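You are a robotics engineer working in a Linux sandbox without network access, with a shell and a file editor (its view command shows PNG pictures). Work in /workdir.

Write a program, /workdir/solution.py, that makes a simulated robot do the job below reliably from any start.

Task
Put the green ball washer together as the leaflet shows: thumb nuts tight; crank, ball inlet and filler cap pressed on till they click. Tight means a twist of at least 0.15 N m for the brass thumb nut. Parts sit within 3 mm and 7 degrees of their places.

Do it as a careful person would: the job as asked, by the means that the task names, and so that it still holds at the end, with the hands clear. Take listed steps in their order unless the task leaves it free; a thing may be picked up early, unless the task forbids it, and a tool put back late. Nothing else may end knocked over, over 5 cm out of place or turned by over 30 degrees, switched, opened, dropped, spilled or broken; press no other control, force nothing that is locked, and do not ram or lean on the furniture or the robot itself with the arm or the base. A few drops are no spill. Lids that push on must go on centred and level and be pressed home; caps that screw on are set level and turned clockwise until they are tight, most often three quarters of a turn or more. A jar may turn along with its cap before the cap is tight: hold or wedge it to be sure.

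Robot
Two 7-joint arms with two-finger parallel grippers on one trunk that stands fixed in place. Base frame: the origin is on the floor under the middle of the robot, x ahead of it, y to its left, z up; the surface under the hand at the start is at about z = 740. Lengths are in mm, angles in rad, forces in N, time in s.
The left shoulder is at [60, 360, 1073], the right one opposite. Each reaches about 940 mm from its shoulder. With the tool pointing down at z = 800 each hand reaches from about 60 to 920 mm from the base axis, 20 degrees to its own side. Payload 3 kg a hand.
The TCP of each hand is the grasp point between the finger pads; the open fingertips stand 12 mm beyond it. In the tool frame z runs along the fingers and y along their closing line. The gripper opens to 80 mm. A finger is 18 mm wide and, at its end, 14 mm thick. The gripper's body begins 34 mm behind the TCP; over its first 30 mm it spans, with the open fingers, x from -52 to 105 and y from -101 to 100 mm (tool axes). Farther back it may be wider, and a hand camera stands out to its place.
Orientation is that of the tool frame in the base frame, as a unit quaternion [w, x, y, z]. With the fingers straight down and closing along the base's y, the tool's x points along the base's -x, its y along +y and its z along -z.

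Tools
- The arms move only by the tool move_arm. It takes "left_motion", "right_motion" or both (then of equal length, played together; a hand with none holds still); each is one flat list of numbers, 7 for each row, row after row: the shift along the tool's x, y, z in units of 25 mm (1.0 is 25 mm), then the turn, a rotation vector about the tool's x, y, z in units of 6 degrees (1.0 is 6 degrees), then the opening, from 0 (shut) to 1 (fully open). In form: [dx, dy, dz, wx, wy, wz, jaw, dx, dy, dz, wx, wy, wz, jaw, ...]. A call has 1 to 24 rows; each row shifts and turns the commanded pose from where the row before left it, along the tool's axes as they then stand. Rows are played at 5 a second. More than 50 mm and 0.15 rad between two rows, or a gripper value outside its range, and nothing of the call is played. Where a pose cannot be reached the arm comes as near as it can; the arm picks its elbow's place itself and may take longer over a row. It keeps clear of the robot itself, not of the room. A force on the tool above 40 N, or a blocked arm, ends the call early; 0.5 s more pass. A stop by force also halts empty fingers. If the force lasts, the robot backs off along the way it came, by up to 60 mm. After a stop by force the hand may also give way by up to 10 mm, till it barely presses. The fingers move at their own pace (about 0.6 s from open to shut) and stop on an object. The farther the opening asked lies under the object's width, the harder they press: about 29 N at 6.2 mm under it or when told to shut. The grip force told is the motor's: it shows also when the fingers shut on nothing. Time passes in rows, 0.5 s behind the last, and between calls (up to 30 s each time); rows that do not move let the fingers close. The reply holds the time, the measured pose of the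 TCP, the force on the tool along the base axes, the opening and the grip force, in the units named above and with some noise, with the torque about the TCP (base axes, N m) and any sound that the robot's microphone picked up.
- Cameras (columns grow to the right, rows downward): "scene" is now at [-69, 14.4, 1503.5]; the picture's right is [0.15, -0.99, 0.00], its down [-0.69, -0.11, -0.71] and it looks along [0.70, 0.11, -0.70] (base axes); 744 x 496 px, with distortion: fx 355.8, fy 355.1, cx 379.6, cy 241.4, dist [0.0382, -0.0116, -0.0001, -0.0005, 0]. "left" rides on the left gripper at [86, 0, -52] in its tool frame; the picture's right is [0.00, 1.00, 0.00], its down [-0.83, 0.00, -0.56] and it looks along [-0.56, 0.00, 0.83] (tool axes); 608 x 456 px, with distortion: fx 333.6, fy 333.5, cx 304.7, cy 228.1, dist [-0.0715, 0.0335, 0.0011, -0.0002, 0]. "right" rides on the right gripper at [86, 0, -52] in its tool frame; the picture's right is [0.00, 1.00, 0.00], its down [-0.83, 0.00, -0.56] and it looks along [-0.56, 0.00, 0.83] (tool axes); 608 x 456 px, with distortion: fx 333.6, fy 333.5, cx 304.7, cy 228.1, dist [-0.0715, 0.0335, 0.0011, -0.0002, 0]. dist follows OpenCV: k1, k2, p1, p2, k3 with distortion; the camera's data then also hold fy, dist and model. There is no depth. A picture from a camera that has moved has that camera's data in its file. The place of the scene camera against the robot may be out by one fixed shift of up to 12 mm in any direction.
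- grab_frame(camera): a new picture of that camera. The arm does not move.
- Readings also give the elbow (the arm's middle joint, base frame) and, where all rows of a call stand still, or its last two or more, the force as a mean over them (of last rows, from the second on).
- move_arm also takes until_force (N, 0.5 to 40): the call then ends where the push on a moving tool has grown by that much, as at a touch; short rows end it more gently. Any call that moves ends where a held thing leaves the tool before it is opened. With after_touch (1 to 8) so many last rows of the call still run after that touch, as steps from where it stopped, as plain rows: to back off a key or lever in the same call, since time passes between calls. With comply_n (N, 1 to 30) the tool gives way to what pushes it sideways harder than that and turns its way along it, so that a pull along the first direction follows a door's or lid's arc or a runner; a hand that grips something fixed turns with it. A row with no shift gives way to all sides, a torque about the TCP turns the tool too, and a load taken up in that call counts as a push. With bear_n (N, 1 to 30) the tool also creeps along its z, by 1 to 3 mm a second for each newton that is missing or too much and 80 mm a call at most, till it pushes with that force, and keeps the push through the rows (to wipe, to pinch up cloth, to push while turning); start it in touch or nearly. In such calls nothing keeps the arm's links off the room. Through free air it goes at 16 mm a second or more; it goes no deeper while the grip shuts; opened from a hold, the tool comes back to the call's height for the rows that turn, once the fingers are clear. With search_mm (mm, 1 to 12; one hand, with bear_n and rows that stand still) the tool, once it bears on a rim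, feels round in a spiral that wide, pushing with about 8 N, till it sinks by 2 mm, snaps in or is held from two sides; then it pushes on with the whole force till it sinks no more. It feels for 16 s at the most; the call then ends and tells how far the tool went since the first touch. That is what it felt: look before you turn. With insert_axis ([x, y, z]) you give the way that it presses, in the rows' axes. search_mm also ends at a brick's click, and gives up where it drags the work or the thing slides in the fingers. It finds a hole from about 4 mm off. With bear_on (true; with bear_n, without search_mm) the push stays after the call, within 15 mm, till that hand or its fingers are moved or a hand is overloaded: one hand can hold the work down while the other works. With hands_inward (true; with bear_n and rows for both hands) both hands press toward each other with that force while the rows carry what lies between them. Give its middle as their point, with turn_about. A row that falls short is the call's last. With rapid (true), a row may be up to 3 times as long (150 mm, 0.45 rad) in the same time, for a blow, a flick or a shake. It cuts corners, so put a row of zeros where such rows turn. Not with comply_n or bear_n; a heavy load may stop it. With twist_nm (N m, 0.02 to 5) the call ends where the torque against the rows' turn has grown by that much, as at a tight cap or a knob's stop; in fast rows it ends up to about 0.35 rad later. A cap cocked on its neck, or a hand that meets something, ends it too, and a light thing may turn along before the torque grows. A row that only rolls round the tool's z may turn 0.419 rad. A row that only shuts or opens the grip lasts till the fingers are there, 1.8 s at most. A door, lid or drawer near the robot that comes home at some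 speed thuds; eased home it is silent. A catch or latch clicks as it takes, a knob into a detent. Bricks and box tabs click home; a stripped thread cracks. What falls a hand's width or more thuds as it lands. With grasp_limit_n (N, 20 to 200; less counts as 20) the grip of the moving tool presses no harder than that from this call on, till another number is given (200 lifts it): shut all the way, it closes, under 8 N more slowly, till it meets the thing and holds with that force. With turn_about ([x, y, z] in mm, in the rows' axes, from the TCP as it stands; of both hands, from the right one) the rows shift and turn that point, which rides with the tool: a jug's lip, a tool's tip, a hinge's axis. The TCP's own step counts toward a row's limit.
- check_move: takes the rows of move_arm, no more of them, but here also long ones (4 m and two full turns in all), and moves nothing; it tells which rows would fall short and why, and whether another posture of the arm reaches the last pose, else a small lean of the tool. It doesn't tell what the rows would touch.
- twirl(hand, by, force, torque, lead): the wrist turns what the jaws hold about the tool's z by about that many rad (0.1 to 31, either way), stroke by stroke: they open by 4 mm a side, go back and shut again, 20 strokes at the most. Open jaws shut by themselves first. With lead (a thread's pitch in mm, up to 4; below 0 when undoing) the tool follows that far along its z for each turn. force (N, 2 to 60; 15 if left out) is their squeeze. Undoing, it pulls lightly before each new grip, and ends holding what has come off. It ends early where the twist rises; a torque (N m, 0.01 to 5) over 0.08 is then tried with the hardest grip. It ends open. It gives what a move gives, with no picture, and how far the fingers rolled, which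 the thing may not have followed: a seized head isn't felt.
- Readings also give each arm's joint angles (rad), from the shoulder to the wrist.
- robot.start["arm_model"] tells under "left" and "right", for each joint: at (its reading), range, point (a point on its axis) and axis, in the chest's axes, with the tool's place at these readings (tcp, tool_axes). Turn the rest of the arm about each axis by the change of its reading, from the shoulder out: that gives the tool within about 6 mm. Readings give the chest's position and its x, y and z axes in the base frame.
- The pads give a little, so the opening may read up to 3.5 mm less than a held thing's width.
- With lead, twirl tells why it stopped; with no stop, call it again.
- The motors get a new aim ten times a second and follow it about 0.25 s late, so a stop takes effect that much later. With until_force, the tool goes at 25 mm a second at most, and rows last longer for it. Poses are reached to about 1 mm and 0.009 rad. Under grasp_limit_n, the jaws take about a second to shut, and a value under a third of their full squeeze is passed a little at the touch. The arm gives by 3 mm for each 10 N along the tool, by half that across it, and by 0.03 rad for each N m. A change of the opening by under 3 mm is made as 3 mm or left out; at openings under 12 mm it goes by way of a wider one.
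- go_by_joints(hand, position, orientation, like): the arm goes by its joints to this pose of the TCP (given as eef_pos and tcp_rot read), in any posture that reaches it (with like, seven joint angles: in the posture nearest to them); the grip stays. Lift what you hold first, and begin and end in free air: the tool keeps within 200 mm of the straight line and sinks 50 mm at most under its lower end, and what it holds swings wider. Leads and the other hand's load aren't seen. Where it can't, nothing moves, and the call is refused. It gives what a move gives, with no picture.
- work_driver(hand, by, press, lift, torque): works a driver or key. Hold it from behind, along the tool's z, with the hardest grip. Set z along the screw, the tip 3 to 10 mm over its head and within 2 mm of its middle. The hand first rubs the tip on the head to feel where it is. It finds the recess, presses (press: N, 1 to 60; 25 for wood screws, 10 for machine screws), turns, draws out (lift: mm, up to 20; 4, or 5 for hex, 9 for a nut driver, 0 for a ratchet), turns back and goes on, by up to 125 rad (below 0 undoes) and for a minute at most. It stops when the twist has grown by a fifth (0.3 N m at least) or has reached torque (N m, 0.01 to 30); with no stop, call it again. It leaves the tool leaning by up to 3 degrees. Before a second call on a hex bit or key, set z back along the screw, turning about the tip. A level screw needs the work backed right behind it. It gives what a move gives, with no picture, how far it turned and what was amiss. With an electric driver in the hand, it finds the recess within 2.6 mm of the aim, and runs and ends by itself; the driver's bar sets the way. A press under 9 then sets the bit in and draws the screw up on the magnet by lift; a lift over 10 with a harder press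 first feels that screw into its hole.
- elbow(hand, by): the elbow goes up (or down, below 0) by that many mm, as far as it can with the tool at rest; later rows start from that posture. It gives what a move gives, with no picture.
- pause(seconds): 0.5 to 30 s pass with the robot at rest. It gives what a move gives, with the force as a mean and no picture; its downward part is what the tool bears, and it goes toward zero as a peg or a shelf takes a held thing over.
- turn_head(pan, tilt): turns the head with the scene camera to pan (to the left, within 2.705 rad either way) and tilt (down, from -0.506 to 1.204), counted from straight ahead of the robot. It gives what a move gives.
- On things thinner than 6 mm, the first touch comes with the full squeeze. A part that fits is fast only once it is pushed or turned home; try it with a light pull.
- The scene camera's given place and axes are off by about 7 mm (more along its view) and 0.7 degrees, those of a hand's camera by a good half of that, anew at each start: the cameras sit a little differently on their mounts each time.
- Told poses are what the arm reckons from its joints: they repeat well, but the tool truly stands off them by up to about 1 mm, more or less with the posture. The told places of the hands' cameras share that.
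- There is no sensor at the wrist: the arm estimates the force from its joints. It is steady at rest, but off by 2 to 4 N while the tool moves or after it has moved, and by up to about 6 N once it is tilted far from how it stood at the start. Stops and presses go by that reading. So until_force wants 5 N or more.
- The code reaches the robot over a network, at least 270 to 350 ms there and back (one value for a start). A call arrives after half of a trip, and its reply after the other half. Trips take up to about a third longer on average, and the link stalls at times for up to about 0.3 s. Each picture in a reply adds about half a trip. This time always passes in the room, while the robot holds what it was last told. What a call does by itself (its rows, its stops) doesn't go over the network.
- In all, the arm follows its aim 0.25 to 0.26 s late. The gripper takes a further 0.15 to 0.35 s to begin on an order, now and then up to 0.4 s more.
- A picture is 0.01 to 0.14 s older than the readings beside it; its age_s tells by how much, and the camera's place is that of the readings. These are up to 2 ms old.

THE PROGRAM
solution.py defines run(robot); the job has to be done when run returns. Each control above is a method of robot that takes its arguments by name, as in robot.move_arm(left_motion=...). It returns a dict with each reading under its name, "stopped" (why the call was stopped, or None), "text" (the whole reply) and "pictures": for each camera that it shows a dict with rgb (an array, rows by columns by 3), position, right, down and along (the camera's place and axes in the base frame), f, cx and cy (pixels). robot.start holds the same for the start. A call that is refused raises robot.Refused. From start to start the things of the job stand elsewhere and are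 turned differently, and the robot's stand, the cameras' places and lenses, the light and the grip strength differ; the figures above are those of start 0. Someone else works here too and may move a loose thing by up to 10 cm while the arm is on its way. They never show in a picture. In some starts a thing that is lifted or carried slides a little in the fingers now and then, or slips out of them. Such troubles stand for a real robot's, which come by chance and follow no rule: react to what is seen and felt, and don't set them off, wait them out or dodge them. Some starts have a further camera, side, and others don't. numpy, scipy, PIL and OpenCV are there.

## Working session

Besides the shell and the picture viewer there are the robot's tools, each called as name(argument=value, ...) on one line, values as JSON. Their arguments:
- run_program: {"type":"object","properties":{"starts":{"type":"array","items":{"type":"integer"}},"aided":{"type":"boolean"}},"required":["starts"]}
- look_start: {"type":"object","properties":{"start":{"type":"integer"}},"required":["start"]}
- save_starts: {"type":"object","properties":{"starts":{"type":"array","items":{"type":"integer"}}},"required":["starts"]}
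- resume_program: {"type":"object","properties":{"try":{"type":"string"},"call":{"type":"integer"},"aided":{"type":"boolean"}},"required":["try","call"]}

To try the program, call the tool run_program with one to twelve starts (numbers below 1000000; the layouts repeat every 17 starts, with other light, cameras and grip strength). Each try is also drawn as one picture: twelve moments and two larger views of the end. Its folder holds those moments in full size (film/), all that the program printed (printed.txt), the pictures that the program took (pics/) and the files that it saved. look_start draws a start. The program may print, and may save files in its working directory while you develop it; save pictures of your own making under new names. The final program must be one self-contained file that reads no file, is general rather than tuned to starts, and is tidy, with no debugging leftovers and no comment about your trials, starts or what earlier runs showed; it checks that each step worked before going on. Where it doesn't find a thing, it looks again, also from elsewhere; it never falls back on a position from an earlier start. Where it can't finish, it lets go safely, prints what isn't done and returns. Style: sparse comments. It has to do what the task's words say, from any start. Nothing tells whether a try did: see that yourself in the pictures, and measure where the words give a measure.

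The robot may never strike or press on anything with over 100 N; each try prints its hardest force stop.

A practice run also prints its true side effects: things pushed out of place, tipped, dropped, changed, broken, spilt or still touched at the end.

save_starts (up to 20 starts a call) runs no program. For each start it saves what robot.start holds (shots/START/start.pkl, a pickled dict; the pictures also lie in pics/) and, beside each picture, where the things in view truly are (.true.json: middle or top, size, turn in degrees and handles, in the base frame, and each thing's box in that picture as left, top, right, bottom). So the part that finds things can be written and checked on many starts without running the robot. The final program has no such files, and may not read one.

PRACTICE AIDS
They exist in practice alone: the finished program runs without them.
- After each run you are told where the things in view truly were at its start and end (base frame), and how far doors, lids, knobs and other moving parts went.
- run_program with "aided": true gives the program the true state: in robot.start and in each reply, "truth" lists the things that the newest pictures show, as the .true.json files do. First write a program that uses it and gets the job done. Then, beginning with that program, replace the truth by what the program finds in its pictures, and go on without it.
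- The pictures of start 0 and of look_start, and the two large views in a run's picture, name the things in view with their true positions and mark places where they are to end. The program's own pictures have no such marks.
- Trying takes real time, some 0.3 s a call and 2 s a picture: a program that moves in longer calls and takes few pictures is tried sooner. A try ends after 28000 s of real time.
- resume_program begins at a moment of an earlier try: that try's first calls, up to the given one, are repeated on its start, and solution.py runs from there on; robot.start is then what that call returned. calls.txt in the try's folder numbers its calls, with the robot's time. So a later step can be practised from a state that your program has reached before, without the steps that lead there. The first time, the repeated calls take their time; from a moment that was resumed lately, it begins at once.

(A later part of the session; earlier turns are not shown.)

```bash
cd /workdir; cat src/a_*.py src/b_*.py
```

```text
"""Assembles the green ball washer with two arms and their hand cameras."""
import re
from collections import Counter, namedtuple
from functools import cached_property, lru_cache

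import cv2
import numpy as np
from scipy.optimize import least_squares
from scipy.spatial import Delaunay, cKDTree
from scipy.spatial.distance import cdist
from scipy.spatial.transform import Rotation

X, Y, Z = np.eye(3)
inv = np.linalg.inv
rad = np.radians


# ---------------------------------------------------------------- poses

def unit(v):
    return v / np.maximum(np.linalg.norm(v, axis=-1, keepdims=True), 1e-9)


def shift(x=0.0, y=0.0, z=0.0):
    T = np.eye(4)
    T[:3, 3] = x, y, z
    return T


def turn(vector):
    T = np.eye(4)
    T[:3, :3] = cv2.Rodrigues(np.asarray(vector, float))[0]
    return T


def rx(deg):
    return turn(X * rad(deg))


def ry(deg):
    return turn(Y * rad(deg))


def rz(deg):
    return turn(Z * rad(deg))


def twist(v):
    """A small motion: three shifts in mm, then a rotation vector in degrees."""
    return shift(*v[:3]) @ turn(rad(v[3:6]))


def twists(*axes):
    """All small motions made of the values given for each of the six numbers."""
    v = np.stack(np.meshgrid(*axes, indexing='ij'), -1).reshape(-1, 6).astype(float)
    T = np.tile(np.eye(4), (len(v), 1, 1))
    T[:, :3, :3], T[:, :3, 3] = Rotation.from_rotvec(rad(v[:, 3:])).as_matrix(), v[:, :3]
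    return T


def spread(most, step):
    return np.arange(-round(most / step), round(most / step) + 1) * step


def pose_of(position, axes):
    u, _, vt = np.linalg.svd(np.asarray(axes, float))
    T = shift(*position)
    T[:3, :3] = u @ vt
    return T


def distance(A, B):
    return np.linalg.norm(A[:3, 3] - B[:3, 3])


def rotvec(T):
    return Rotation.from_matrix(T[:3, :3]).as_rotvec()


def angle(A, B):
    return np.degrees(np.linalg.norm(rotvec(inv(A) @ B)))


def apply(T, points):
    return points @ T[:3, :3].T + T[:3, 3]


def placed(T, position):
    T = T.copy()
    T[:3, 3] = position
    return T


def between(A, B, part):
    return placed(A @ turn(rotvec(inv(A) @ B) * part), A[:3, 3] + (B[:3, 3] - A[:3, 3]) * part)


def heading(T):
    return np.degrees(np.arctan2(T[1, 0] - T[0, 1], T[0, 0] + T[1, 1]))


DOWN = ry(180)
ALONG_X = np.array([[0, 0, 1, 0], [1, 0, 0, 0], [0, 1, 0, 0], [0, 0, 0, 1.0]])
ALONG_Y = np.array([[1, 0, 0, 0], [0, 0, 1, 0], [0, 1, 0, 0], [0, 0, 0, 1.0]])


# ---------------------------------------------------------------- solids

def arc(x, y, radius, start=0.0, stop=360.0, count=24, closed=False):
    a = rad(np.linspace(start, stop, count, endpoint=closed))
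    return np.c_[x + radius * np.cos(a), y + radius * np.sin(a)]


class Solid:
    """A union of convex prisms, with points sampled on its edges and its skin."""

    def __init__(self, step=2.0, bevel=0.3):
        self.step, self.bevel = step, bevel
        self.hulls, self.bounds, self.colours, self.prints, self.lines, self.patches = ([] for _ in range(6))

    def add_edge(self, T, a, b, n1, n2, radius, kind=0):
        count = max(1, round(np.linalg.norm(b - a) / self.step))
        points = apply(T, a + np.outer((np.arange(count) + 0.5) / count, b - a))
        rest = np.r_[(np.array([unit(b - a), n1, n2]) @ T[:3, :3].T).ravel(), radius, kind]
        self.lines.append(np.c_[points, np.tile(rest, (count, 1))])

    def prism(self, outline, low, high, colour, T=np.eye(4), bevel=None, edges=True):
        bevel = self.bevel if bevel is None else bevel
        a = np.c_[np.array(outline, float), np.zeros(len(outline))]
        if np.cross(a, np.roll(a, -1, 0))[:, 2].sum() < 0:
            a = a[::-1]
        b = np.roll(a, -1, 0)
        out = unit(np.cross(b - a, Z))
        normals = np.r_[out, [Z, -Z]] @ T[:3, :3].T
        offsets = np.r_[(out * a).sum(1), high, -low] + normals @ T[:3, 3]
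        self.hulls.append((normals, offsets))
        self.bounds.append(apply(T, np.r_[a + low * Z, a + high * Z]))
        self.colours.append(colour)
        levels = np.linspace(low, high, max(2, round((high - low) / self.step)) * 2 + 1)[1::2]
        for i in range(len(a)):
            count = max(1, round(np.linalg.norm(b[i] - a[i]) / self.step))
            row = a[i] + np.outer((np.arange(count) + 0.5) / count, b[i] - a[i])
            self.add_skin(T, (row[:, None] + levels[:, None] * Z).reshape(-1, 3), out[i], colour)
            if edges:
                self.add_edge(T, a[i] + high * Z, b[i] + high * Z, out[i], Z, bevel)
                self.add_edge(T, a[i] + low * Z, b[i] + low * Z, out[i], -Z, bevel)
                smooth = out[i] @ out[i - 1] > 0.9
                self.add_edge(T, a[i] + low * Z, a[i] + high * Z, out[i - 1], out[i], bevel, kind=smooth)
        axes = [np.linspace(p, q, max(1, round((q - p) / self.step)) * 2 + 1)[1::2]
                for p, q in zip(a.min(0), a.max(0))]
        grid = np.stack(np.meshgrid(*axes), -1).reshape(-1, 3)
        grid = grid[(grid @ out.T < (out * a).sum(1)).all(1)]
        self.add_skin(T, grid + high * Z, Z, colour)
        self.add_skin(T, grid + low * Z, -Z, colour)

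    def add_skin(self, T, points, normal, colour):
        self.patches.append(np.c_[apply(T, points), np.tile(np.r_[T[:3, :3] @ normal, colour], (len(points), 1))])

    def box(self, x0, x1, y0, y1, z0, z1, colour, **how):
        self.prism([(x0, y0), (x1, y0), (x1, y1), (x0, y1)], z0, z1, colour, **how)

    def rod(self, x, y, radius, low, high, colour, **how):
        self.prism(arc(x, y, radius * 1.003, count=28), low, high, colour, **how)

    def tube(self, inner, outer, low, high, colour):
        a, b = arc(0, 0, inner * 1.002, count=32), arc(0, 0, outer * 1.002, count=32)
        for i in range(32):
            self.prism([a[i], b[i], b[i - 1], a[i - 1]], low, high, colour, edges=False)
            for ring, sign in ((a, -1), (b, 1)):
                p, q, r = np.c_[ring[[i - 2, i - 1, i]], np.zeros(3)]
                before, out = sign * unit(p + q), sign * unit(q + r)
                self.add_edge(np.eye(4), q + high * Z, r + high * Z, out, Z, self.bevel)
                self.add_edge(np.eye(4), q + low * Z, r + low * Z, out, -Z, self.bevel)
                if sign > 0:
                    self.add_edge(np.eye(4), q + low * Z, q + high * Z, before, out, self.bevel, kind=1)

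    def mark(self, outline, level, T=np.eye(4), side=1, colour=None):
        """An outline on a flat face: the rim of a hole or the border of a print."""
        a = np.c_[np.array(outline, float), np.full(len(outline), level)]
        for p, q in zip(a, np.roll(a, -1, 0)):
            self.add_edge(T, p, q, side * Z, side * Z, 0.0, kind=2)
        if colour:
            self.prints.append((apply(T, a), side * T[:3, 2], colour))

    def depth(self, points):
        """About how far points lie outside the solid; negative inside."""
        return np.maximum.reduceat(points @ self.normals.T - self.offsets, self.first, axis=1).min(1)

    def finish(self):
        self.normals = np.concatenate([h[0] for h in self.hulls]).astype(np.float32)
        self.offsets = np.concatenate([h[1] for h in self.hulls]).astype(np.float32)
        self.first = np.cumsum([0] + [len(h[1]) for h in self.hulls[:-1]])
        self.corners = np.concatenate(self.bounds)
        self.cuts = np.cumsum([len(b) for b in self.bounds])[:-1]
        self.middle = (self.corners.min(0) + self.corners.max(0)) / 2
        self.radius = np.linalg.norm(self.corners - self.middle, axis=1).max()
        e = np.concatenate(self.lines or [np.zeros((0, 14))])
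        p, n1, n2 = e[:, :3], e[:, 6:9], e[:, 9:12]
        free = self.depth(p + 0.02 * (n1 + n2)) > 0
        for a, b in ((n1, n2), (n2, n1)):
            free &= self.depth(p + 0.02 * a - 0.1 * unit(b - a * (a * b).sum(1, keepdims=True))) > 0
        self.edges = e[free | (e[:, 13] == 2)]
        skin = np.concatenate(self.patches)
        self.skin = skin[self.depth(skin[:, :3] + 0.1 * skin[:, 3:6]) > 0]
        cloud = np.r_[self.edges[:, :3], self.skin[:, :3]]
        self.cloud = cloud[np.unique(np.floor(cloud / 3.5), axis=0, return_index=True)[1]].astype(np.float32)
        return self

    def hides(self, eye, points):
        """Which points the solid covers as seen from the eye."""
        near = (self.normals @ eye - self.offsets).astype(np.float32)
        rate = (points - eye).astype(np.float32) @ self.normals.T
        rate[np.abs(rate) < 1e-6] = 1e-6
        at = -near / rate
        enter = np.maximum.reduceat(np.where(rate < 0, at, 0), self.first, axis=1)
        leave = np.minimum.reduceat(np.where(rate > 0, at, 1), self.first, axis=1)
        return (enter < leave).any(1)

    def seen_edges(self, eye):
        """Visible edge points, their directions, and how rounded they look (0 for outlines and marks)."""
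        e = self.edges
        f1, f2 = (((eye - e[:, :3]) * e[:, k:k + 3]).sum(1) > 0 for k in (6, 9))
        rim = f1 != f2
        keep = rim | (f1 & (e[:, 13] != 1))
        e, rim = e[keep], rim[keep]
        p, along, n1, n2, radius = e[:, :3], e[:, 3:6], e[:, 6:9], e[:, 9:12], e[:, 12:13]
        side = unit(np.cross(along, eye - p))
        out = np.where(rim[:, None], side * np.sign((side * (n1 + n2)).sum(1, keepdims=True)), unit(n1 + n2))
        free = ~self.hides(eye, p + 0.1 * out + 0.3 * unit(eye - p))
        p = p + radius * (out - (n1 + n2) / (1 + (n1 * n2).sum(1, keepdims=True)))
        return p[free], along[free], np.where(rim, 0, radius[:, 0])[free]

    def seen_skin(self, eye, most=400):
        s = self.skin[(unit(eye - self.skin[:, :3]) * self.skin[:, 3:6]).sum(1) > 0.15]
        s = s[np.linspace(0, len(s) - 1, min(most, len(s))).astype(int)]
        return s[~self.hides(eye, s[:, :3] + 0.2 * s[:, 3:6])]

# ---------------------------------------------------------------- shapes, in mm: x away from the robot, y left, z up

TABLE, GREEN, BLUE, YELLOW, RED, BLACK, PALE, WOOD, SLATE = range(9)


def make_tub():
    s = Solid(4.0, 0.2)
    s.box(-97.8, 97.8, -71.5, 71.5, 0, 8.5, GREEN, bevel=2)
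    for a in (1, -1):
        s.box(a * 85, a * 90, -55, 55, 8.5, 99, GREEN, bevel=1)
        s.box(a * 70, a * 85, -30, 30, 8.5, 37.2, GREEN, bevel=1.5)
        wall = sorted((a * 50, a * 55))
        s.box(-12.2, 12.2, *wall, 8.5, 51, GREEN)
        for b in (1, -1):
            s.prism([(b * 12.2, 8.5), (b * 85, 8.5), (b * 85, 99), (b * 14.2, 99), (b * 12.2, 97)], *wall, GREEN, ALONG_Y)
            s.box(b * 66, b * 84, a * 55, a * 72, 83, 97.5, GREEN, bevel=1.5)
            s.rod(b * 75, a * 63, 3, 97.5, 116, PALE, bevel=1)
            s.box(a * 76.6, a * 85, b * 25.7, b * 30, 37.2, 75, GREEN)
            s.box(a * 76.6, a * 78.6, b * 20.7, b * 25.7, 37.2, 75, GREEN)
    s.mark([(-30.3, 35), (30.3, 35), (30.3, 86), (-30.3, 86)], -90.2, ALONG_X, side=-1, colour=YELLOW)
    return s.finish()


def make_bearing(height, colour, level):
    s = Solid(1.5, 0.3)
    groove = arc(0, 0, 5.6, 0, 180, 7, closed=True)
    for (x0, z0), (x1, z1) in zip(groove, groove[1:]):
        s.prism([(x0, level(z0)), (x1, level(z1)), (x1, level(height)), (x0, level(height))], -6.9, 6.9, colour, ALONG_Y)
    for a in (1, -1):
        s.box(a * 5.6, a * 11.5, -6.9, 6.9, 0, height, colour)
        for b in (1, -1):
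            s.box(a * 11.5, a * 16.8, b * 3.1, b * 6.9, 0, height, colour)
    return s.finish()


def make_pad():
    s = Solid(2.0, 0.4)
    s.box(-2, 2, -25, 25, 0, 60, SLATE)
    s.box(-16, -2, -18.3, 18.3, 1.2, 45.4, BLUE, bevel=1)
    return s.finish()


def make_roller():
    s = Solid(2.0, 0.3)
    for low, high in ((-81.5, -22), (22, 61)):
        s.rod(0, 0, 5, low, high, PALE, T=ALONG_Y)
    for y in (42.3, -42.3, -66.3):
        s.rod(0, 0, 8, y - 2.1, y + 2.1, PALE, T=ALONG_Y)
    s.rod(0, 0, 25.7, -22, 22, PALE, T=ALONG_Y, bevel=1.5)
    return s.finish()


def make_crank():
    s = Solid(1.5, 0.5)
    s.rod(0, 0, 10, -16, 0, PALE, T=ALONG_Y)
    plate = np.r_[arc(6, 5.6, 4, 0, 90, 5, True), arc(-6, 5.6, 4, 90, 180, 5, True), arc(0, -42, 10, 180, 360, 13, True)]
    s.prism(plate, -20.4, -16, PALE, ALONG_Y)
    s.rod(0, -42, 8.3, -24.4, -20.4, RED, T=ALONG_Y, edges=False)
    s.rod(0, -42, 9.7, -54.3, -24.4, RED, T=ALONG_Y, bevel=1.6)
    s.mark(arc(0, 0, 5.25), 0, ALONG_Y)
    return s.finish()


def make_lid():
    s = Solid(3.0, 0.5)
    corners = ((1, 1, 0), (-1, 1, 90), (-1, -1, 180), (1, -1, 270))
    s.prism(np.concatenate([arc(a * 83, b * 66, 8, t, t + 90, 5, True) for a, b, t in corners]), 0, 5, GREEN)
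    s.box(-1, 13, -35.3, 35.3, 5, 25, GREEN)
    s.mark([(3.6, -30.5), (8.3, -30.5), (8.3, 30.5), (3.6, 30.5)], 25)
    s.mark(arc(-47, 0, 25.3, count=48), 5)
    s.mark(arc(55, 0, 10.7), 5)
    for a, b, _ in corners:
        s.mark(arc(a * 75, b * 63, 3.6, count=12), 5)
    return s.finish()


def make_nut():
    s = Solid(1.5, 1.2)
    s.rod(0, 0, 11, 0, 12, YELLOW)
    s.mark(arc(0, 0, 3.5, count=14), 12)
    s.mark(arc(0, 0, 3.5, count=14), 0, side=-1)
    return s.finish()


def make_inlet():
    s = Solid(3.0, 0.5)
    s.tube(26.3, 29, 7, 31, YELLOW)
    s.tube(22, 24.8, 0, 7, YELLOW)
    return s.finish()


def make_cap():
    s = Solid(1.5, 2.0)
    s.rod(0, 0, 15, 7, 20, BLUE)
    s.rod(0, 0, 10, 0, 7, BLUE)
    return s.finish()


def make_sign():
    s = Solid(2.0, 0.4)
    s.box(-2, 2, -30, 30, 0, 70, PALE)
    s.mark([(3.5, 44.4), (-18.1, 54), (3.5, 63.4)], -2.1, ALONG_X, side=-1, colour=RED)
    return s.finish()


def make_rest(colour, *boxes):
    s = Solid(4.0)
    for box in boxes:
        s.box(*box, colour, edges=False)
    return s.finish()


def make_leaflet():
    s = Solid(8.0)
    s.box(0, 4, -210, 210, 0, 302, PALE, T=ry(25), edges=False)
    s.mark([(-210, 0), (210, 0), (210, 302), (-210, 302)], 0, ry(25) @ ALONG_X, side=-1)
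    return s.finish()


def make_finger():
    """What a finger may hide, with y counted from its pad's face."""
    s = Solid(8.0)
    s.box(-10.8, 10.8, -0.5, 15, -6.3, 10.3, BLACK, edges=False)
    s.prism([(7, -5), (16, -5), (30, -22), (30, -36), (8, -36)], -11.5, 11.5, BLACK, ALONG_X, edges=False)
    return s.finish()


def make_finger_marks():
    """The sharp edges of the open fingers' dark pads, as the hand's camera sees them."""
    s = Solid(0.7)
    s.box(-1, 1, -1, 1, 200, 201, BLACK, edges=False)
    for side in (1, -1):
        for a, b in (((-9.6, 43, -5), (-9.6, 47.5, -5)), ((9.6, 42.5, 9), (9.6, 47.5, 9)),
                     ((9.6, 48.85, -3), (9.6, 48.85, 7)), ((-7.6, 48.85, -5), (7.6, 48.85, -5))):
            s.add_edge(np.eye(4), np.multiply(a, (1, side, 1)), np.multiply(b, (1, side, 1)), X, X, 0.0, kind=2)
    return s.finish()




class Hand:
    """The room that a gripper with its camera, and what it holds, takes up."""

    def __init__(self, opening, load=None):
        plain, half = np.eye(4), opening / 2
        boxes = [(plain, (-20.5, -102, -104), (20.5, 102, -34)), (plain, (-32, -36, -104), (32, 36, -48)),
                 (plain, (-53, -16, -82), (-20, 16, -44)), (plain, (28, -13, -106), (95, 13, -70)),
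                 (shift(86, 0, -52) @ ry(-34), (-14, -16, -38), (14, 16, -9)),
                 (plain, (-26, -93, -142), (26, 0, -104)), (plain, (-11, 0, -122), (11, 96, -104))]
        boxes += [(rz(yaw), (-45, -19, -160), (45, 19, -104)) for yaw in (0, 45, 90, 135)]
        for side in (plain, rz(180)):
            boxes += [(side, (-9.5, half, -6), (9.5, half + 14, 12)), (side, (-10.5, half, -16), (10.5, half + 21, -6)),
                      (side, (-10.5, half, -34), (10.5, half + 27, -16))]
        if load:
            boxes.append((load[1], load[0].corners.min(0), load[0].corners.max(0)))
        frames = [T @ shift(*np.add(low, high) / 2) for T, low, high in boxes]
        self.halves = np.float32([np.subtract(high, low) / 2 for _, low, high in boxes])
        self.axes = np.concatenate([T[:3, :3] for T in frames], 1).astype(np.float32)
        self.offsets = np.concatenate([T[:3, 3] @ T[:3, :3] for T in frames]).astype(np.float32)
        signs = np.array(list(np.ndindex(2, 2, 2))) * 2 - 1
        self.corners = np.concatenate([apply(T, signs * h) for T, h in zip(frames, self.halves)])

    def clearance(self, T, cloud, level, most=25.0):
        """The gap between the hand at T and the points of a cloud or the table."""
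        points = apply(inv(T).astype(np.float32), cloud)
        points = points[((points > self.corners.min(0) - most) & (points < self.corners.max(0) + most)).all(1)]
        beyond = np.abs(points @ self.axes - self.offsets).reshape(len(points), len(self.halves), 3) - self.halves
        gap = np.sqrt(np.square(np.maximum(beyond, 0)).sum(2).min(initial=most ** 2))
        return min(gap, 2 * (apply(T, self.corners)[:, 2].min() - level))


@lru_cache(None)
def bare_hand(opening):
    return Hand(min(80, opening))
```

```bash
cd /workdir; cat src/c_*.py src/d_*.py
```

```text
# ---------------------------------------------------------------- pictures

def blur(image, sigma):
    return cv2.GaussianBlur(image, (0, 0), sigma)


def disc(radius):
    return cv2.getStructuringElement(cv2.MORPH_ELLIPSE, (2 * round(radius) + 1,) * 2)


class View:
    """One picture with its lens and the pose of its camera."""

    def __init__(self, picture, level=740.0):
        self.rgb = np.asarray(picture['rgb'])[..., :3]
        self.size = np.array(self.rgb.shape[1::-1])
        self.focal = np.array([picture['f'], picture.get('fy', picture['f'])])
        self.centre = np.array([picture['cx'], picture['cy']])
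        self.lens = np.array(picture.get('dist', np.zeros(5)), float)
        self.pose = self.told = pose_of(picture['position'], np.transpose([picture[k] for k in ('right', 'down', 'along')]))
        self.level = level
        self.blockers = []
        tone = self.rgb.astype(np.float32)
        self.tone = blur(tone * np.float32(120 / np.percentile(tone, 70)), 0.6)

    def local(self, T):
        return inv(self.pose) @ T

    def project(self, points):
        """Pixels of points given in the camera's axes."""
        n = points[..., :2] / np.maximum(points[..., 2:], 1.0)
        x, y = n[..., 0], n[..., 1]
        k1, k2, p1, p2, k3 = self.lens
        r = np.minimum(x * x + y * y, 2.0)
        skew = np.stack([2 * p1 * x * y + p2 * (r + 2 * x * x), p1 * (r + 2 * y * y) + 2 * p2 * x * y], -1)
        pixels = (n * (1 + r * (k1 + r * (k2 + r * k3)))[..., None] + skew) * self.focal + self.centre
        return np.clip(pixels, -9000, 9000)

    def pixels(self, points):
        return self.project(apply(inv(self.pose), points))

    def on_level(self, pixels, z):
        K = np.array([[self.focal[0], 0, self.centre[0]], [0, self.focal[1], self.centre[1]], [0, 0, 1]])
        n = cv2.undistortPoints(np.asarray(pixels, float).reshape(-1, 1, 2), K, self.lens).reshape(-1, 2)
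        rays = np.c_[n, np.ones(len(n))] @ self.pose[:3, :3].T
        return self.pose[:3, 3] + rays * (z - self.pose[2, 3]) / np.minimum(rays[:, 2:], -1e-3)

    def shows(self, points, but=None):
        """Which points in the camera's axes lie in the picture with nothing known in front of them."""
        uv = self.project(points)
        ok = (points[:, 2] > 20) & (uv > 3).all(1) & (uv < self.size - 4).all(1)
        rays = unit(points)
        for owner, solid, T in self.blockers:
            if owner is not but:
                middle = apply(T, solid.middle)
                near = ok & (np.linalg.norm(np.cross(rays, middle), axis=1) < solid.radius)
                if near.any():
                    back = inv(T)
                    ok[near] = ~solid.hides(back[:3, 3], apply(back, points[near]))
        return ok

    def paint(self, canvas, solid, T, colour=None, origin=(0, 0), zoom=1.0):
        """Draws a solid at T in the camera's axes, far pieces first."""
        points = apply(T, solid.corners)
        uv = np.round((self.project(points) - origin) * zoom * 8).astype(np.int32)
        pieces = zip(np.split(points, solid.cuts), np.split(uv, solid.cuts), solid.colours)
        for piece, corners, own in sorted(pieces, key=lambda p: -np.linalg.norm(p[0], axis=1).min()):
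            if piece[:, 2].max() > 20:
                cv2.fillConvexPoly(canvas, cv2.convexHull(corners), colour or own, shift=3)
        for outline, normal, own in solid.prints:
            if (inv(T)[:3, 3] - outline[0]) @ normal > 0:
                corners = np.round((self.project(apply(T, outline)) - origin) * zoom * 8).astype(np.int32)
                cv2.fillConvexPoly(canvas, corners, colour or own, shift=3)
        return canvas

    def sample(self, image, pixels):
        uv = np.ascontiguousarray(pixels, np.float32).reshape(len(pixels), -1, 2)
        values = cv2.remap(image, uv, None, cv2.INTER_LINEAR, borderMode=cv2.BORDER_REPLICATE)
        return values.reshape(pixels.shape[:-1] + image.shape[2:])

    @cached_property
    def colours(self):
        """The colour class of each pixel, judged against the table top near it."""
        log = np.log(blur(self.tone, 0.7) + 8)
        look = np.dstack([log[..., 0] - log[..., 1], log[..., 2] - log[..., 1], log.mean(2)])
        coarse = cv2.resize(look, None, fx=0.125, fy=0.125, interpolation=cv2.INTER_AREA)
        grid = np.mgrid[:coarse.shape[0], :coarse.shape[1]][::-1].reshape(2, -1).T * 8 + 3.5
        ground = self.on_level(grid, self.level).reshape(coarse.shape)
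        bare = (np.abs(ground[..., 0] - 700) < 200) & (np.abs(ground[..., 1] - 80) < 520)
        bare &= (np.abs(coarse[..., :2] - (0.04, -0.12)) < 0.22).all(2) & (coarse[..., 2] > 4.2)
        table = np.float32([0.06, -0.13, 4.8])
        for band in (1.0, 0.1, 0.05):
            bare &= (np.abs(coarse - table) < (band, band, 5 * band)).all(2)
            table = np.median(coarse[bare], 0) if bare.sum() > 20 else table
        weight = bare[..., None].astype(np.float32)
        nearby = blur((coarse - table) * weight, 3) / (blur(weight, 3)[..., None] + 0.02)
        red, blue, light = np.moveaxis(look - table - cv2.resize(nearby, tuple(self.size)), 2, 0)
        slope = np.hypot(*np.gradient(look[..., 2]))
        scale = self.focal[0] / max(self.pose[2, 3] - self.level, 100)
        odd = ((light > 0.1) | (blue > 0.055) | (slope > 0.045)).astype(np.uint8)
        odd = cv2.erode(cv2.morphologyEx(odd, cv2.MORPH_CLOSE, disc(2.5 * scale)), disc(1))
        dark = cv2.morphologyEx((light < -0.62).astype(np.uint8), cv2.MORPH_OPEN, disc(1.2 * scale))
        classes = np.where(odd, PALE, TABLE).astype(np.uint8)
        classes[(blue < -0.13) & (red > 0.06)] = WOOD
        classes[(dark > 0) & (blue > -0.1)] = BLACK
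        classes[(blue < -0.42) & (red > -0.2)] = YELLOW
        classes[red < -0.3] = GREEN
        classes[(blue > 0.4) & (red < -0.25)] = BLUE
        classes[(red > 0.45) & (blue > -0.3)] = RED
        return classes

    @cached_property
    def grain(self):
        """The direction of the edge at each pixel as a doubled angle, its length telling how clear it is."""
        down, right = np.gradient(blur(self.tone, 0.5), axis=(0, 1))
        xx, yy, xy = (right * right).sum(2), (down * down).sum(2), (right * down).sum(2)
        power = xx + yy
        return np.dstack([xx - yy, 2 * xy]) / (power + 4 * np.sqrt(power) + 6)[..., None]

    def find_edges(self, pixels, normals, reach):
        """Offset along each normal to the likeliest edge in reach, and how clear that edge is."""
        steps = np.arange(-reach - 1.5, reach + 1.6, 0.5)
        line = pixels[:, None] + steps[:, None] * normals[:, None]
        across = normals[:, None, ::-1] * (1.2, -1.2)
        profile = sum(self.sample(self.tone, line + k * across) for k in (-1, 0, 1)) / 3
        slope = np.linalg.norm(profile[:, 4:] - profile[:, :-4], axis=2) / 2
        left, mid, right = slope[:, :-2], slope[:, 1:-1], slope[:, 2:]
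        steps = steps[3:-3]
        score = ((mid >= left) & (mid > right)) * mid / (mid + 12) * np.exp(-(steps / reach) ** 2)
        row, best = np.arange(len(mid)), score.argmax(1)
        left, mid, right = left[row, best], mid[row, best], right[row, best]
        offset = steps[best] + 0.25 * np.clip((right - left) / np.maximum(2 * mid - left - right, 1e-6), -1, 1)
        return offset, (score[row, best] > 0) * mid ** 2 / (mid ** 2 + 25)


def edge_scores(view, owner, solid, poses):
    """How well each of many like poses, in the camera's axes, lays the solid's edges along the picture's."""
    T = poses[len(poses) // 2]
    points, along, rounding = solid.seen_edges(inv(T)[:3, 3])
    keep = np.flatnonzero(view.shows(apply(T, points), owner))
    if len(keep) < 8:
        return 1e-6 * (np.arange(len(poses)) == len(poses) // 2)
    keep = keep[np.linspace(0, len(keep) - 1, min(len(keep), 130)).astype(int)]
    uv, ahead = (view.project(p @ poses[:, :3, :3].transpose(0, 2, 1) + poses[:, None, :3, 3])
                 for p in (points[keep], points[keep] + 0.2 * along[keep]))
    x, y = np.moveaxis(unit(ahead - uv), 2, 0)
    grain, weight = view.sample(view.grain, uv), np.where(rounding[keep], 0.5, 1)
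    return (grain[..., 0] * (y * y - x * x) - grain[..., 1] * 2 * x * y) @ weight / weight.sum()


def match_edges(view, owner, solid, T, reach):
    """Pairs the visible edges of a solid, at T in the camera's axes, with edges in the picture."""
    points, along, rounding = solid.seen_edges(inv(T)[:3, 3])
    keep = view.shows(apply(T, points), owner)
    points, along, rounding, outline = points[keep], along[keep], rounding[keep], rounding[keep] == 0
    uv = view.project(apply(T, points))
    direction = view.project(apply(T, points + 0.2 * along)) - uv
    normals = unit(direction)[:, ::-1] * (1, -1)
    if len(points) == 0:
        return points, uv, normals, np.zeros(0), np.zeros(0)
    offset, clear = view.find_edges(uv, normals, reach)
    spacing = np.linalg.norm(direction, axis=1) * solid.step / 0.2
    weight = np.minimum(1, spacing / 2.5) / (1 + (rounding * view.focal[0] / apply(T, points)[:, 2]) ** 4)
    pairs = cKDTree(uv).query_pairs(reach + 1.5 + np.median(spacing) / 2, output_type='ndarray')
    a, b = np.r_[pairs, pairs[:, ::-1]].T
    gap = ((uv[b] - uv[a]) * normals[a]).sum(1)
    twin = (np.abs((normals[a] * normals[b]).sum(1)) > 0.9) & (np.abs(gap) < reach + 1.5)
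    twin &= np.linalg.norm(np.cross(points[b] - points[a], along[a]), axis=1) > 1.2
    a, b, gap = a[twin], b[twin], gap[twin]
    # Edges that lie this close merge: the picture's edge may be anywhere between them.
    low, high = np.zeros((2, len(uv)))
    np.minimum.at(low, a, gap)
    np.maximum.at(high, a, gap)
    offset = offset - 0.8 * np.clip(offset, np.maximum(low, -3), np.minimum(high, 3))
    weight[a] *= 0.6
    weight[a[outline[b] & ~outline[a]]] *= 0.15
    return points, uv + offset[:, None] * normals, normals, clear, weight


def fit_edges(sightings, slack, reaches=(6, 4, 2.5, 2), start=None):
    """Fits x so that each (view, owner, solid, pose(x) in the camera's axes) lies on the picture's edges.

    slack is how far each number of x may be from zero. Returns x and, for each sighting,
    the share of its edges that were found in place.
    """
    slack = np.asarray(slack, float)
    x = np.zeros(len(slack)) if start is None else np.array(start, float)
    for reach in reaches:
        matches = [match_edges(view, owner, solid, pose(x), reach) for view, owner, solid, pose in sightings]
        clear, weight = (np.concatenate([m[k] for m in matches]) for k in (3, 4))

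        def misses(x):
            return np.concatenate([((s[0].project(apply(s[3](x), m[0])) - m[1]) * m[2]).sum(1)
                                   for s, m in zip(sightings, matches)])

        miss = misses(x)
        J = np.stack([(misses(x + 0.01 * e) - miss) / 0.01 for e in np.eye(len(x))], 1)
        step = np.zeros(len(x))
        for scale in (0.8, 0.5, 0.3, 0.25, 0.25):
            w = clear * weight / (1 + ((miss + J @ step) / (scale * reach)) ** 2) ** 2
            step = -np.linalg.solve((J.T * w) @ J + np.diag(slack ** -2), (J.T * w) @ miss + x / slack ** 2)
        x = x + step
    hits = weight * np.minimum(1, 2 * clear) * (np.abs(miss + J @ step) < 1.0)
    ends = np.cumsum([len(m[3]) for m in matches])[:-1]
    return x, [h.sum() / (w.sum() + 2) for h, w in zip(np.split(hits, ends), np.split(weight, ends))]


def fit_pose(view, thing, T, slack, reaches=(4, 2.5, 2), about=None):
    """Fits a thing near T in the camera's axes, moving it along the axes of a frame (its own at its middle if none)."""
    solid = thing.kind.solid
    about = T @ shift(*solid.middle) if about is None else about
    rest = inv(about) @ T
    x, (share,) = fit_edges([(view, thing, solid, lambda x: about @ twist(x) @ rest)], slack, reaches)
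    return about @ twist(x) @ rest, share


# ---------------------------------------------------------------- the kit

UPRIGHT = np.eye(4)
HALF_TURN = (UPRIGHT, rz(180))
ROUND = tuple(rz(yaw) for yaw in range(0, 360, 15))

# A way to lie on the table: the part's pose, the colour it is then sought by, and what it rests in.
Stand = namedtuple('Stand', 'pose colour rest')


class Kind:
    """A sort of part: its shape, how it may lie (the usual way first) and how it is held.

    grips are sure enough to fit it with; spare grips only serve to move it or turn it over;
    alike are the turns that leave it looking the same.
    """

    def __init__(self, name, solid, count=0, stands=(), grips=(), spare=(), alike=(UPRIGHT,)):
        self.name, self.solid, self.count = name, solid, count
        self.stands, self.grips, self.spare, self.alike = stands, grips, spare, alike

    def headings(self, pose, step):
        """The headings in which it looks different when it lies like that."""
        up = pose[2, :3]
        return np.arange(0, 360 / sum(up @ T[:3, :3] @ up > 0.999 for T in self.alike), step)

    def spins(self, pose):
        return len(self.headings(pose, 30)) > 1

    def nearest(self, pose, other):
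        """Of the poses that look the same as this one, the one nearest to the other."""
        return min((pose @ T for T in self.alike), key=lambda T: angle(T, other))


class Thing:
    """A thing on the table; its state is 'fixed', 'loose', 'held' or 'seated'."""

    def __init__(self, kind, pose, state, rest=None):
        self.kind, self.pose, self.state, self.rest = kind, pose, state, rest
        self.range = np.inf

    @property
    def middle(self):
        return apply(self.pose, self.kind.solid.middle)


class Grip:
    """The tool's pose on a part, the width between the fingers, and how much the grip is shunned.

    In a skewed grip the part may turn as the fingers close.
    """

    def __init__(self, pose, width, cost=0.0, skewed=False):
        self.pose, self.width, self.cost, self.skewed = pose, width, cost, skewed


class Seat:
    """A part's place on the tub.

    entry is how high above it the part first meets the washer, drop how far it may be left
    to slide by itself, short how far from home it may stop till it is pressed or screwed on,
    press the push that it may be given in the fingers to click, aside the way in which it
    clears its neighbour, and turns are the ways round in which it may sit.
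    """

    def __init__(self, name, kind, pose, entry, drop=0.0, short=0.0, press=0.0, way=Z, aside=0 * Z, turns=None):
        self.name, self.kind, self.pose, self.way, self.aside = name, kind, pose, way, aside
        self.entry, self.drop, self.short, self.press = entry, drop, short, press
        self.turns = turns or kind.alike
        self.thing = None
        self.done = False


def lying(solid, colour, *turns):
    return [Stand(shift(z=-apply(T, solid.corners)[:, 2].min()) @ T, colour, None) for T in (UPRIGHT, *turns)]


def from_above(floor, width, yaws, tilts=spread(30, 10), at=UPRIGHT, cost=0.0):
    """Grips whose fingertips reach down to a height over a place on the part."""
    return [Grip(at @ shift(z=floor + 12 * np.cos(rad(tilt)) + 9.5 * abs(np.sin(rad(tilt)))) @ rz(yaw) @ ry(-tilt) @ DOWN,
                 width, cost + abs(tilt) / 10) for yaw in yaws for tilt in tilts]


def skewed(floor, width, yaws):
    """Grips askew and leaning, for a part that is hemmed in."""
    return [Grip(shift(z=abs(lean) * 0.4) @ grip.pose @ rx(lean), width, grip.cost + 10 + abs(lean), True)
            for grip in from_above(floor, width, yaws) for lean in (0, -8, 8)]


def all_round(solid, width, at):
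    """Grips that close along the y of a place on the part, from every side, with the fingertips short of its far faces."""
    corners = apply(inv(at), solid.corners)
    low, high = corners.min(0) + 1.2, corners.max(0) - 1.2
    grips = []
    for side in (quarter + slant for quarter in range(0, 360, 90) for slant in (0, 18, 33, 42, 48, 57, 72)):
        back, across = ry(side)[:3, 2], 9.5 * np.abs(ry(side)[:3, 0])
        tip = np.where(back > 0.5, np.maximum(-8 * back, low + across), -8 * back)
        tip = np.where(back < -0.5, np.minimum(tip, high - across), tip)
        grips += [Grip(at @ shift(*tip + 12 * back) @ ry(side) @ DOWN @ T, width, 6) for T in HALF_TURN]
    return [grip for grip in grips if bare_hand(width + 9).clearance(grip.pose, solid.cloud, -np.inf) > 2.5]


def pad_kind():
    s = make_pad()
    grips = from_above(46, 50, (0, 180), spread(40, 10)) + from_above(47, 4, (90, -90), cost=4)
    spare = all_round(s, 50, shift(z=42)) + skewed(46, 50, (-15, 15, 165, 195)) + skewed(47, 14, (65, 115, -65, -115))
    return Kind('brush pad', s, 2, lying(s, BLUE, ry(90), ry(-90)), grips, spare)


def bearing_kind(name, s, grips, floor):
    middle = shift(*s.middle)
    spare = all_round(s, 13.8, middle) + all_round(s, 33.6, middle @ rz(90))
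    spare += skewed(floor, 24, (-25, 0, 25)) + skewed(floor, 36, (50, 68, 90, 112, 130))
    return Kind(name, s, 2, lying(s, s.colours[0], rx(90), rx(180), ry(90)), grips, spare, HALF_TURN)


def round_kind(name, s, count, width, level, grips, turns, alike=ROUND):
    return Kind(name, s, count, lying(s, s.colours[0], *turns), grips, all_round(s, width, shift(z=level)), alike)


def roller_kind():
    s = make_roller()
    return Kind('roller', s, 1, [Stand(shift(z=32), PALE, CRADLE), *lying(s, PALE)],
                [Grip(T @ shift(z=18.5) @ DOWN, 44) for T in HALF_TURN], alike=tuple(ry(spin) for spin in range(0, 360, 10)))


def crank_kind():
    s = make_crank()
    grips = [grip for side in (90, -90) for grip in from_above(-7, 19.4, (90, -90), spread(20, 10), shift(0, -39.5, -42) @ ry(side))]
    spare = [grip for side in (90, -90) for grip in from_above(-7, 20.4, (0, 180), at=shift(0, -10.2, 0) @ ry(side), cost=6)]
    return Kind('crank', s, 1, lying(s, RED, ry(-90), ry(90))[1:], grips, spare)


def lid_kind():
    s = make_lid()
    grips = from_above(8, 70.6, (0, 180), spread(10, 10), shift(6)) + from_above(8, 14, (90, -90), [0], shift(6))
    return Kind('lid', s, 1, lying(s, GREEN), grips)


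def sign_kind():
    s = make_sign()
    grips = from_above(50, 60, (0, 180), spread(40, 10)) + from_above(50, 4, (90, -90), cost=4) + all_round(s, 60, shift(z=48))
    return Kind('sign', s, 1, [Stand(shift(z=5), WOOD, STAND), *lying(s, PALE, ry(90), ry(-90))[1:]], grips)


CRADLE = Kind('cradle', make_rest(WOOD, (-33, 33, -41, 41, 0, 5), (15, 23, -41, 41, 5, 11), (-23, -15, -41, 41, 5, 11)))
STAND = Kind('stand', make_rest(WOOD, (-20, 20, -40, 40, 0, 5), (2.5, 9, -40, 40, 5, 22), (-9, -2.5, -40, 40, 5, 22)))
TUB, LEAFLET = Kind('tub', make_tub()), Kind('leaflet', make_leaflet())
PAD, ROLLER, CRANK, LID, SIGN = pad_kind(), roller_kind(), crank_kind(), lid_kind(), sign_kind()
LOWER = bearing_kind('lower bearing', make_bearing(16, PALE, lambda z: 16 - z),
                     from_above(5, 13.8, [0]) + from_above(3, 33.6, [90]) + from_above(8, 33.6, [90], spread(30, 5), cost=5), 3)
UPPER = bearing_kind('upper bearing', make_bearing(31, BLACK, lambda z: z),
                     from_above(15, 13.8, [0], spread(40, 10)) + from_above(17, 33.6, [90]), 14)
NUT = round_kind('thumb nut', make_nut(), 4, 22, 6,
                 from_above(3, 22, [0], [0]) + from_above(3, 22, [0], (-24, -16, -8, 8, 16, 24), cost=16),
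                 [ry(90)], ROUND + tuple(T @ shift(z=12) @ rx(180) for T in ROUND))
INLET = round_kind('ball inlet', make_inlet(), 1, 58, 18, from_above(12, 58, [0], spread(20, 10)), [ry(90), ry(180)])
CAP = round_kind('filler cap', make_cap(), 1, 30, 13, from_above(10, 30, [0]), [ry(90), ry(180)])
PARTS = (LID, ROLLER, SIGN, CRANK, INLET, PAD, CAP, NUT, UPPER, LOWER)
FINGER, FINGER_MARKS = make_finger(), make_finger_marks()


def leaflet_order():
    """The seats in the order of the leaflet's steps."""
    sides = (('right', -1), ('left', 1))
    return [
        *(Seat(f'{end} brush pad', PAD, rz(yaw) @ shift(82, 0, 38.5), 62, drop=24) for end, yaw in (('far', 0), ('near', 180))),
        *(Seat(f'{side} lower bearing', LOWER, shift(0, 52.5 * y, 52), 48, drop=16) for side, y in sides),
        Seat('roller', ROLLER, shift(z=67.4), 38, drop=4),
        *(Seat(f'{side} upper bearing', UPPER, shift(0, 52.5 * y, 68), 32, drop=10, aside=y * Y) for side, y in sides),
        Seat('crank', CRANK, shift(0, -68.4, 67.4) @ ry(-90), 14, short=6, press=12, way=-Y, turns=(UPRIGHT, ry(180))),
        Seat('lid', LID, shift(z=99.8), 17),
        *(Seat(f'{end} {side} thumb nut', NUT, shift(75 * x, 63 * y, 104.8), 12, short=8.5)
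          for end, x in (('near', -1), ('far', 1)) for side, y in sides[::-x]),
        Seat('filler cap', CAP, shift(55, 0, 97.8), 7, short=4, press=25),
        Seat('ball inlet', INLET, shift(-47, 0, 97.8), 7, short=4, press=25),
        Seat('sign', SIGN, shift(5.95, 0, 104.8), 20),
    ]
```

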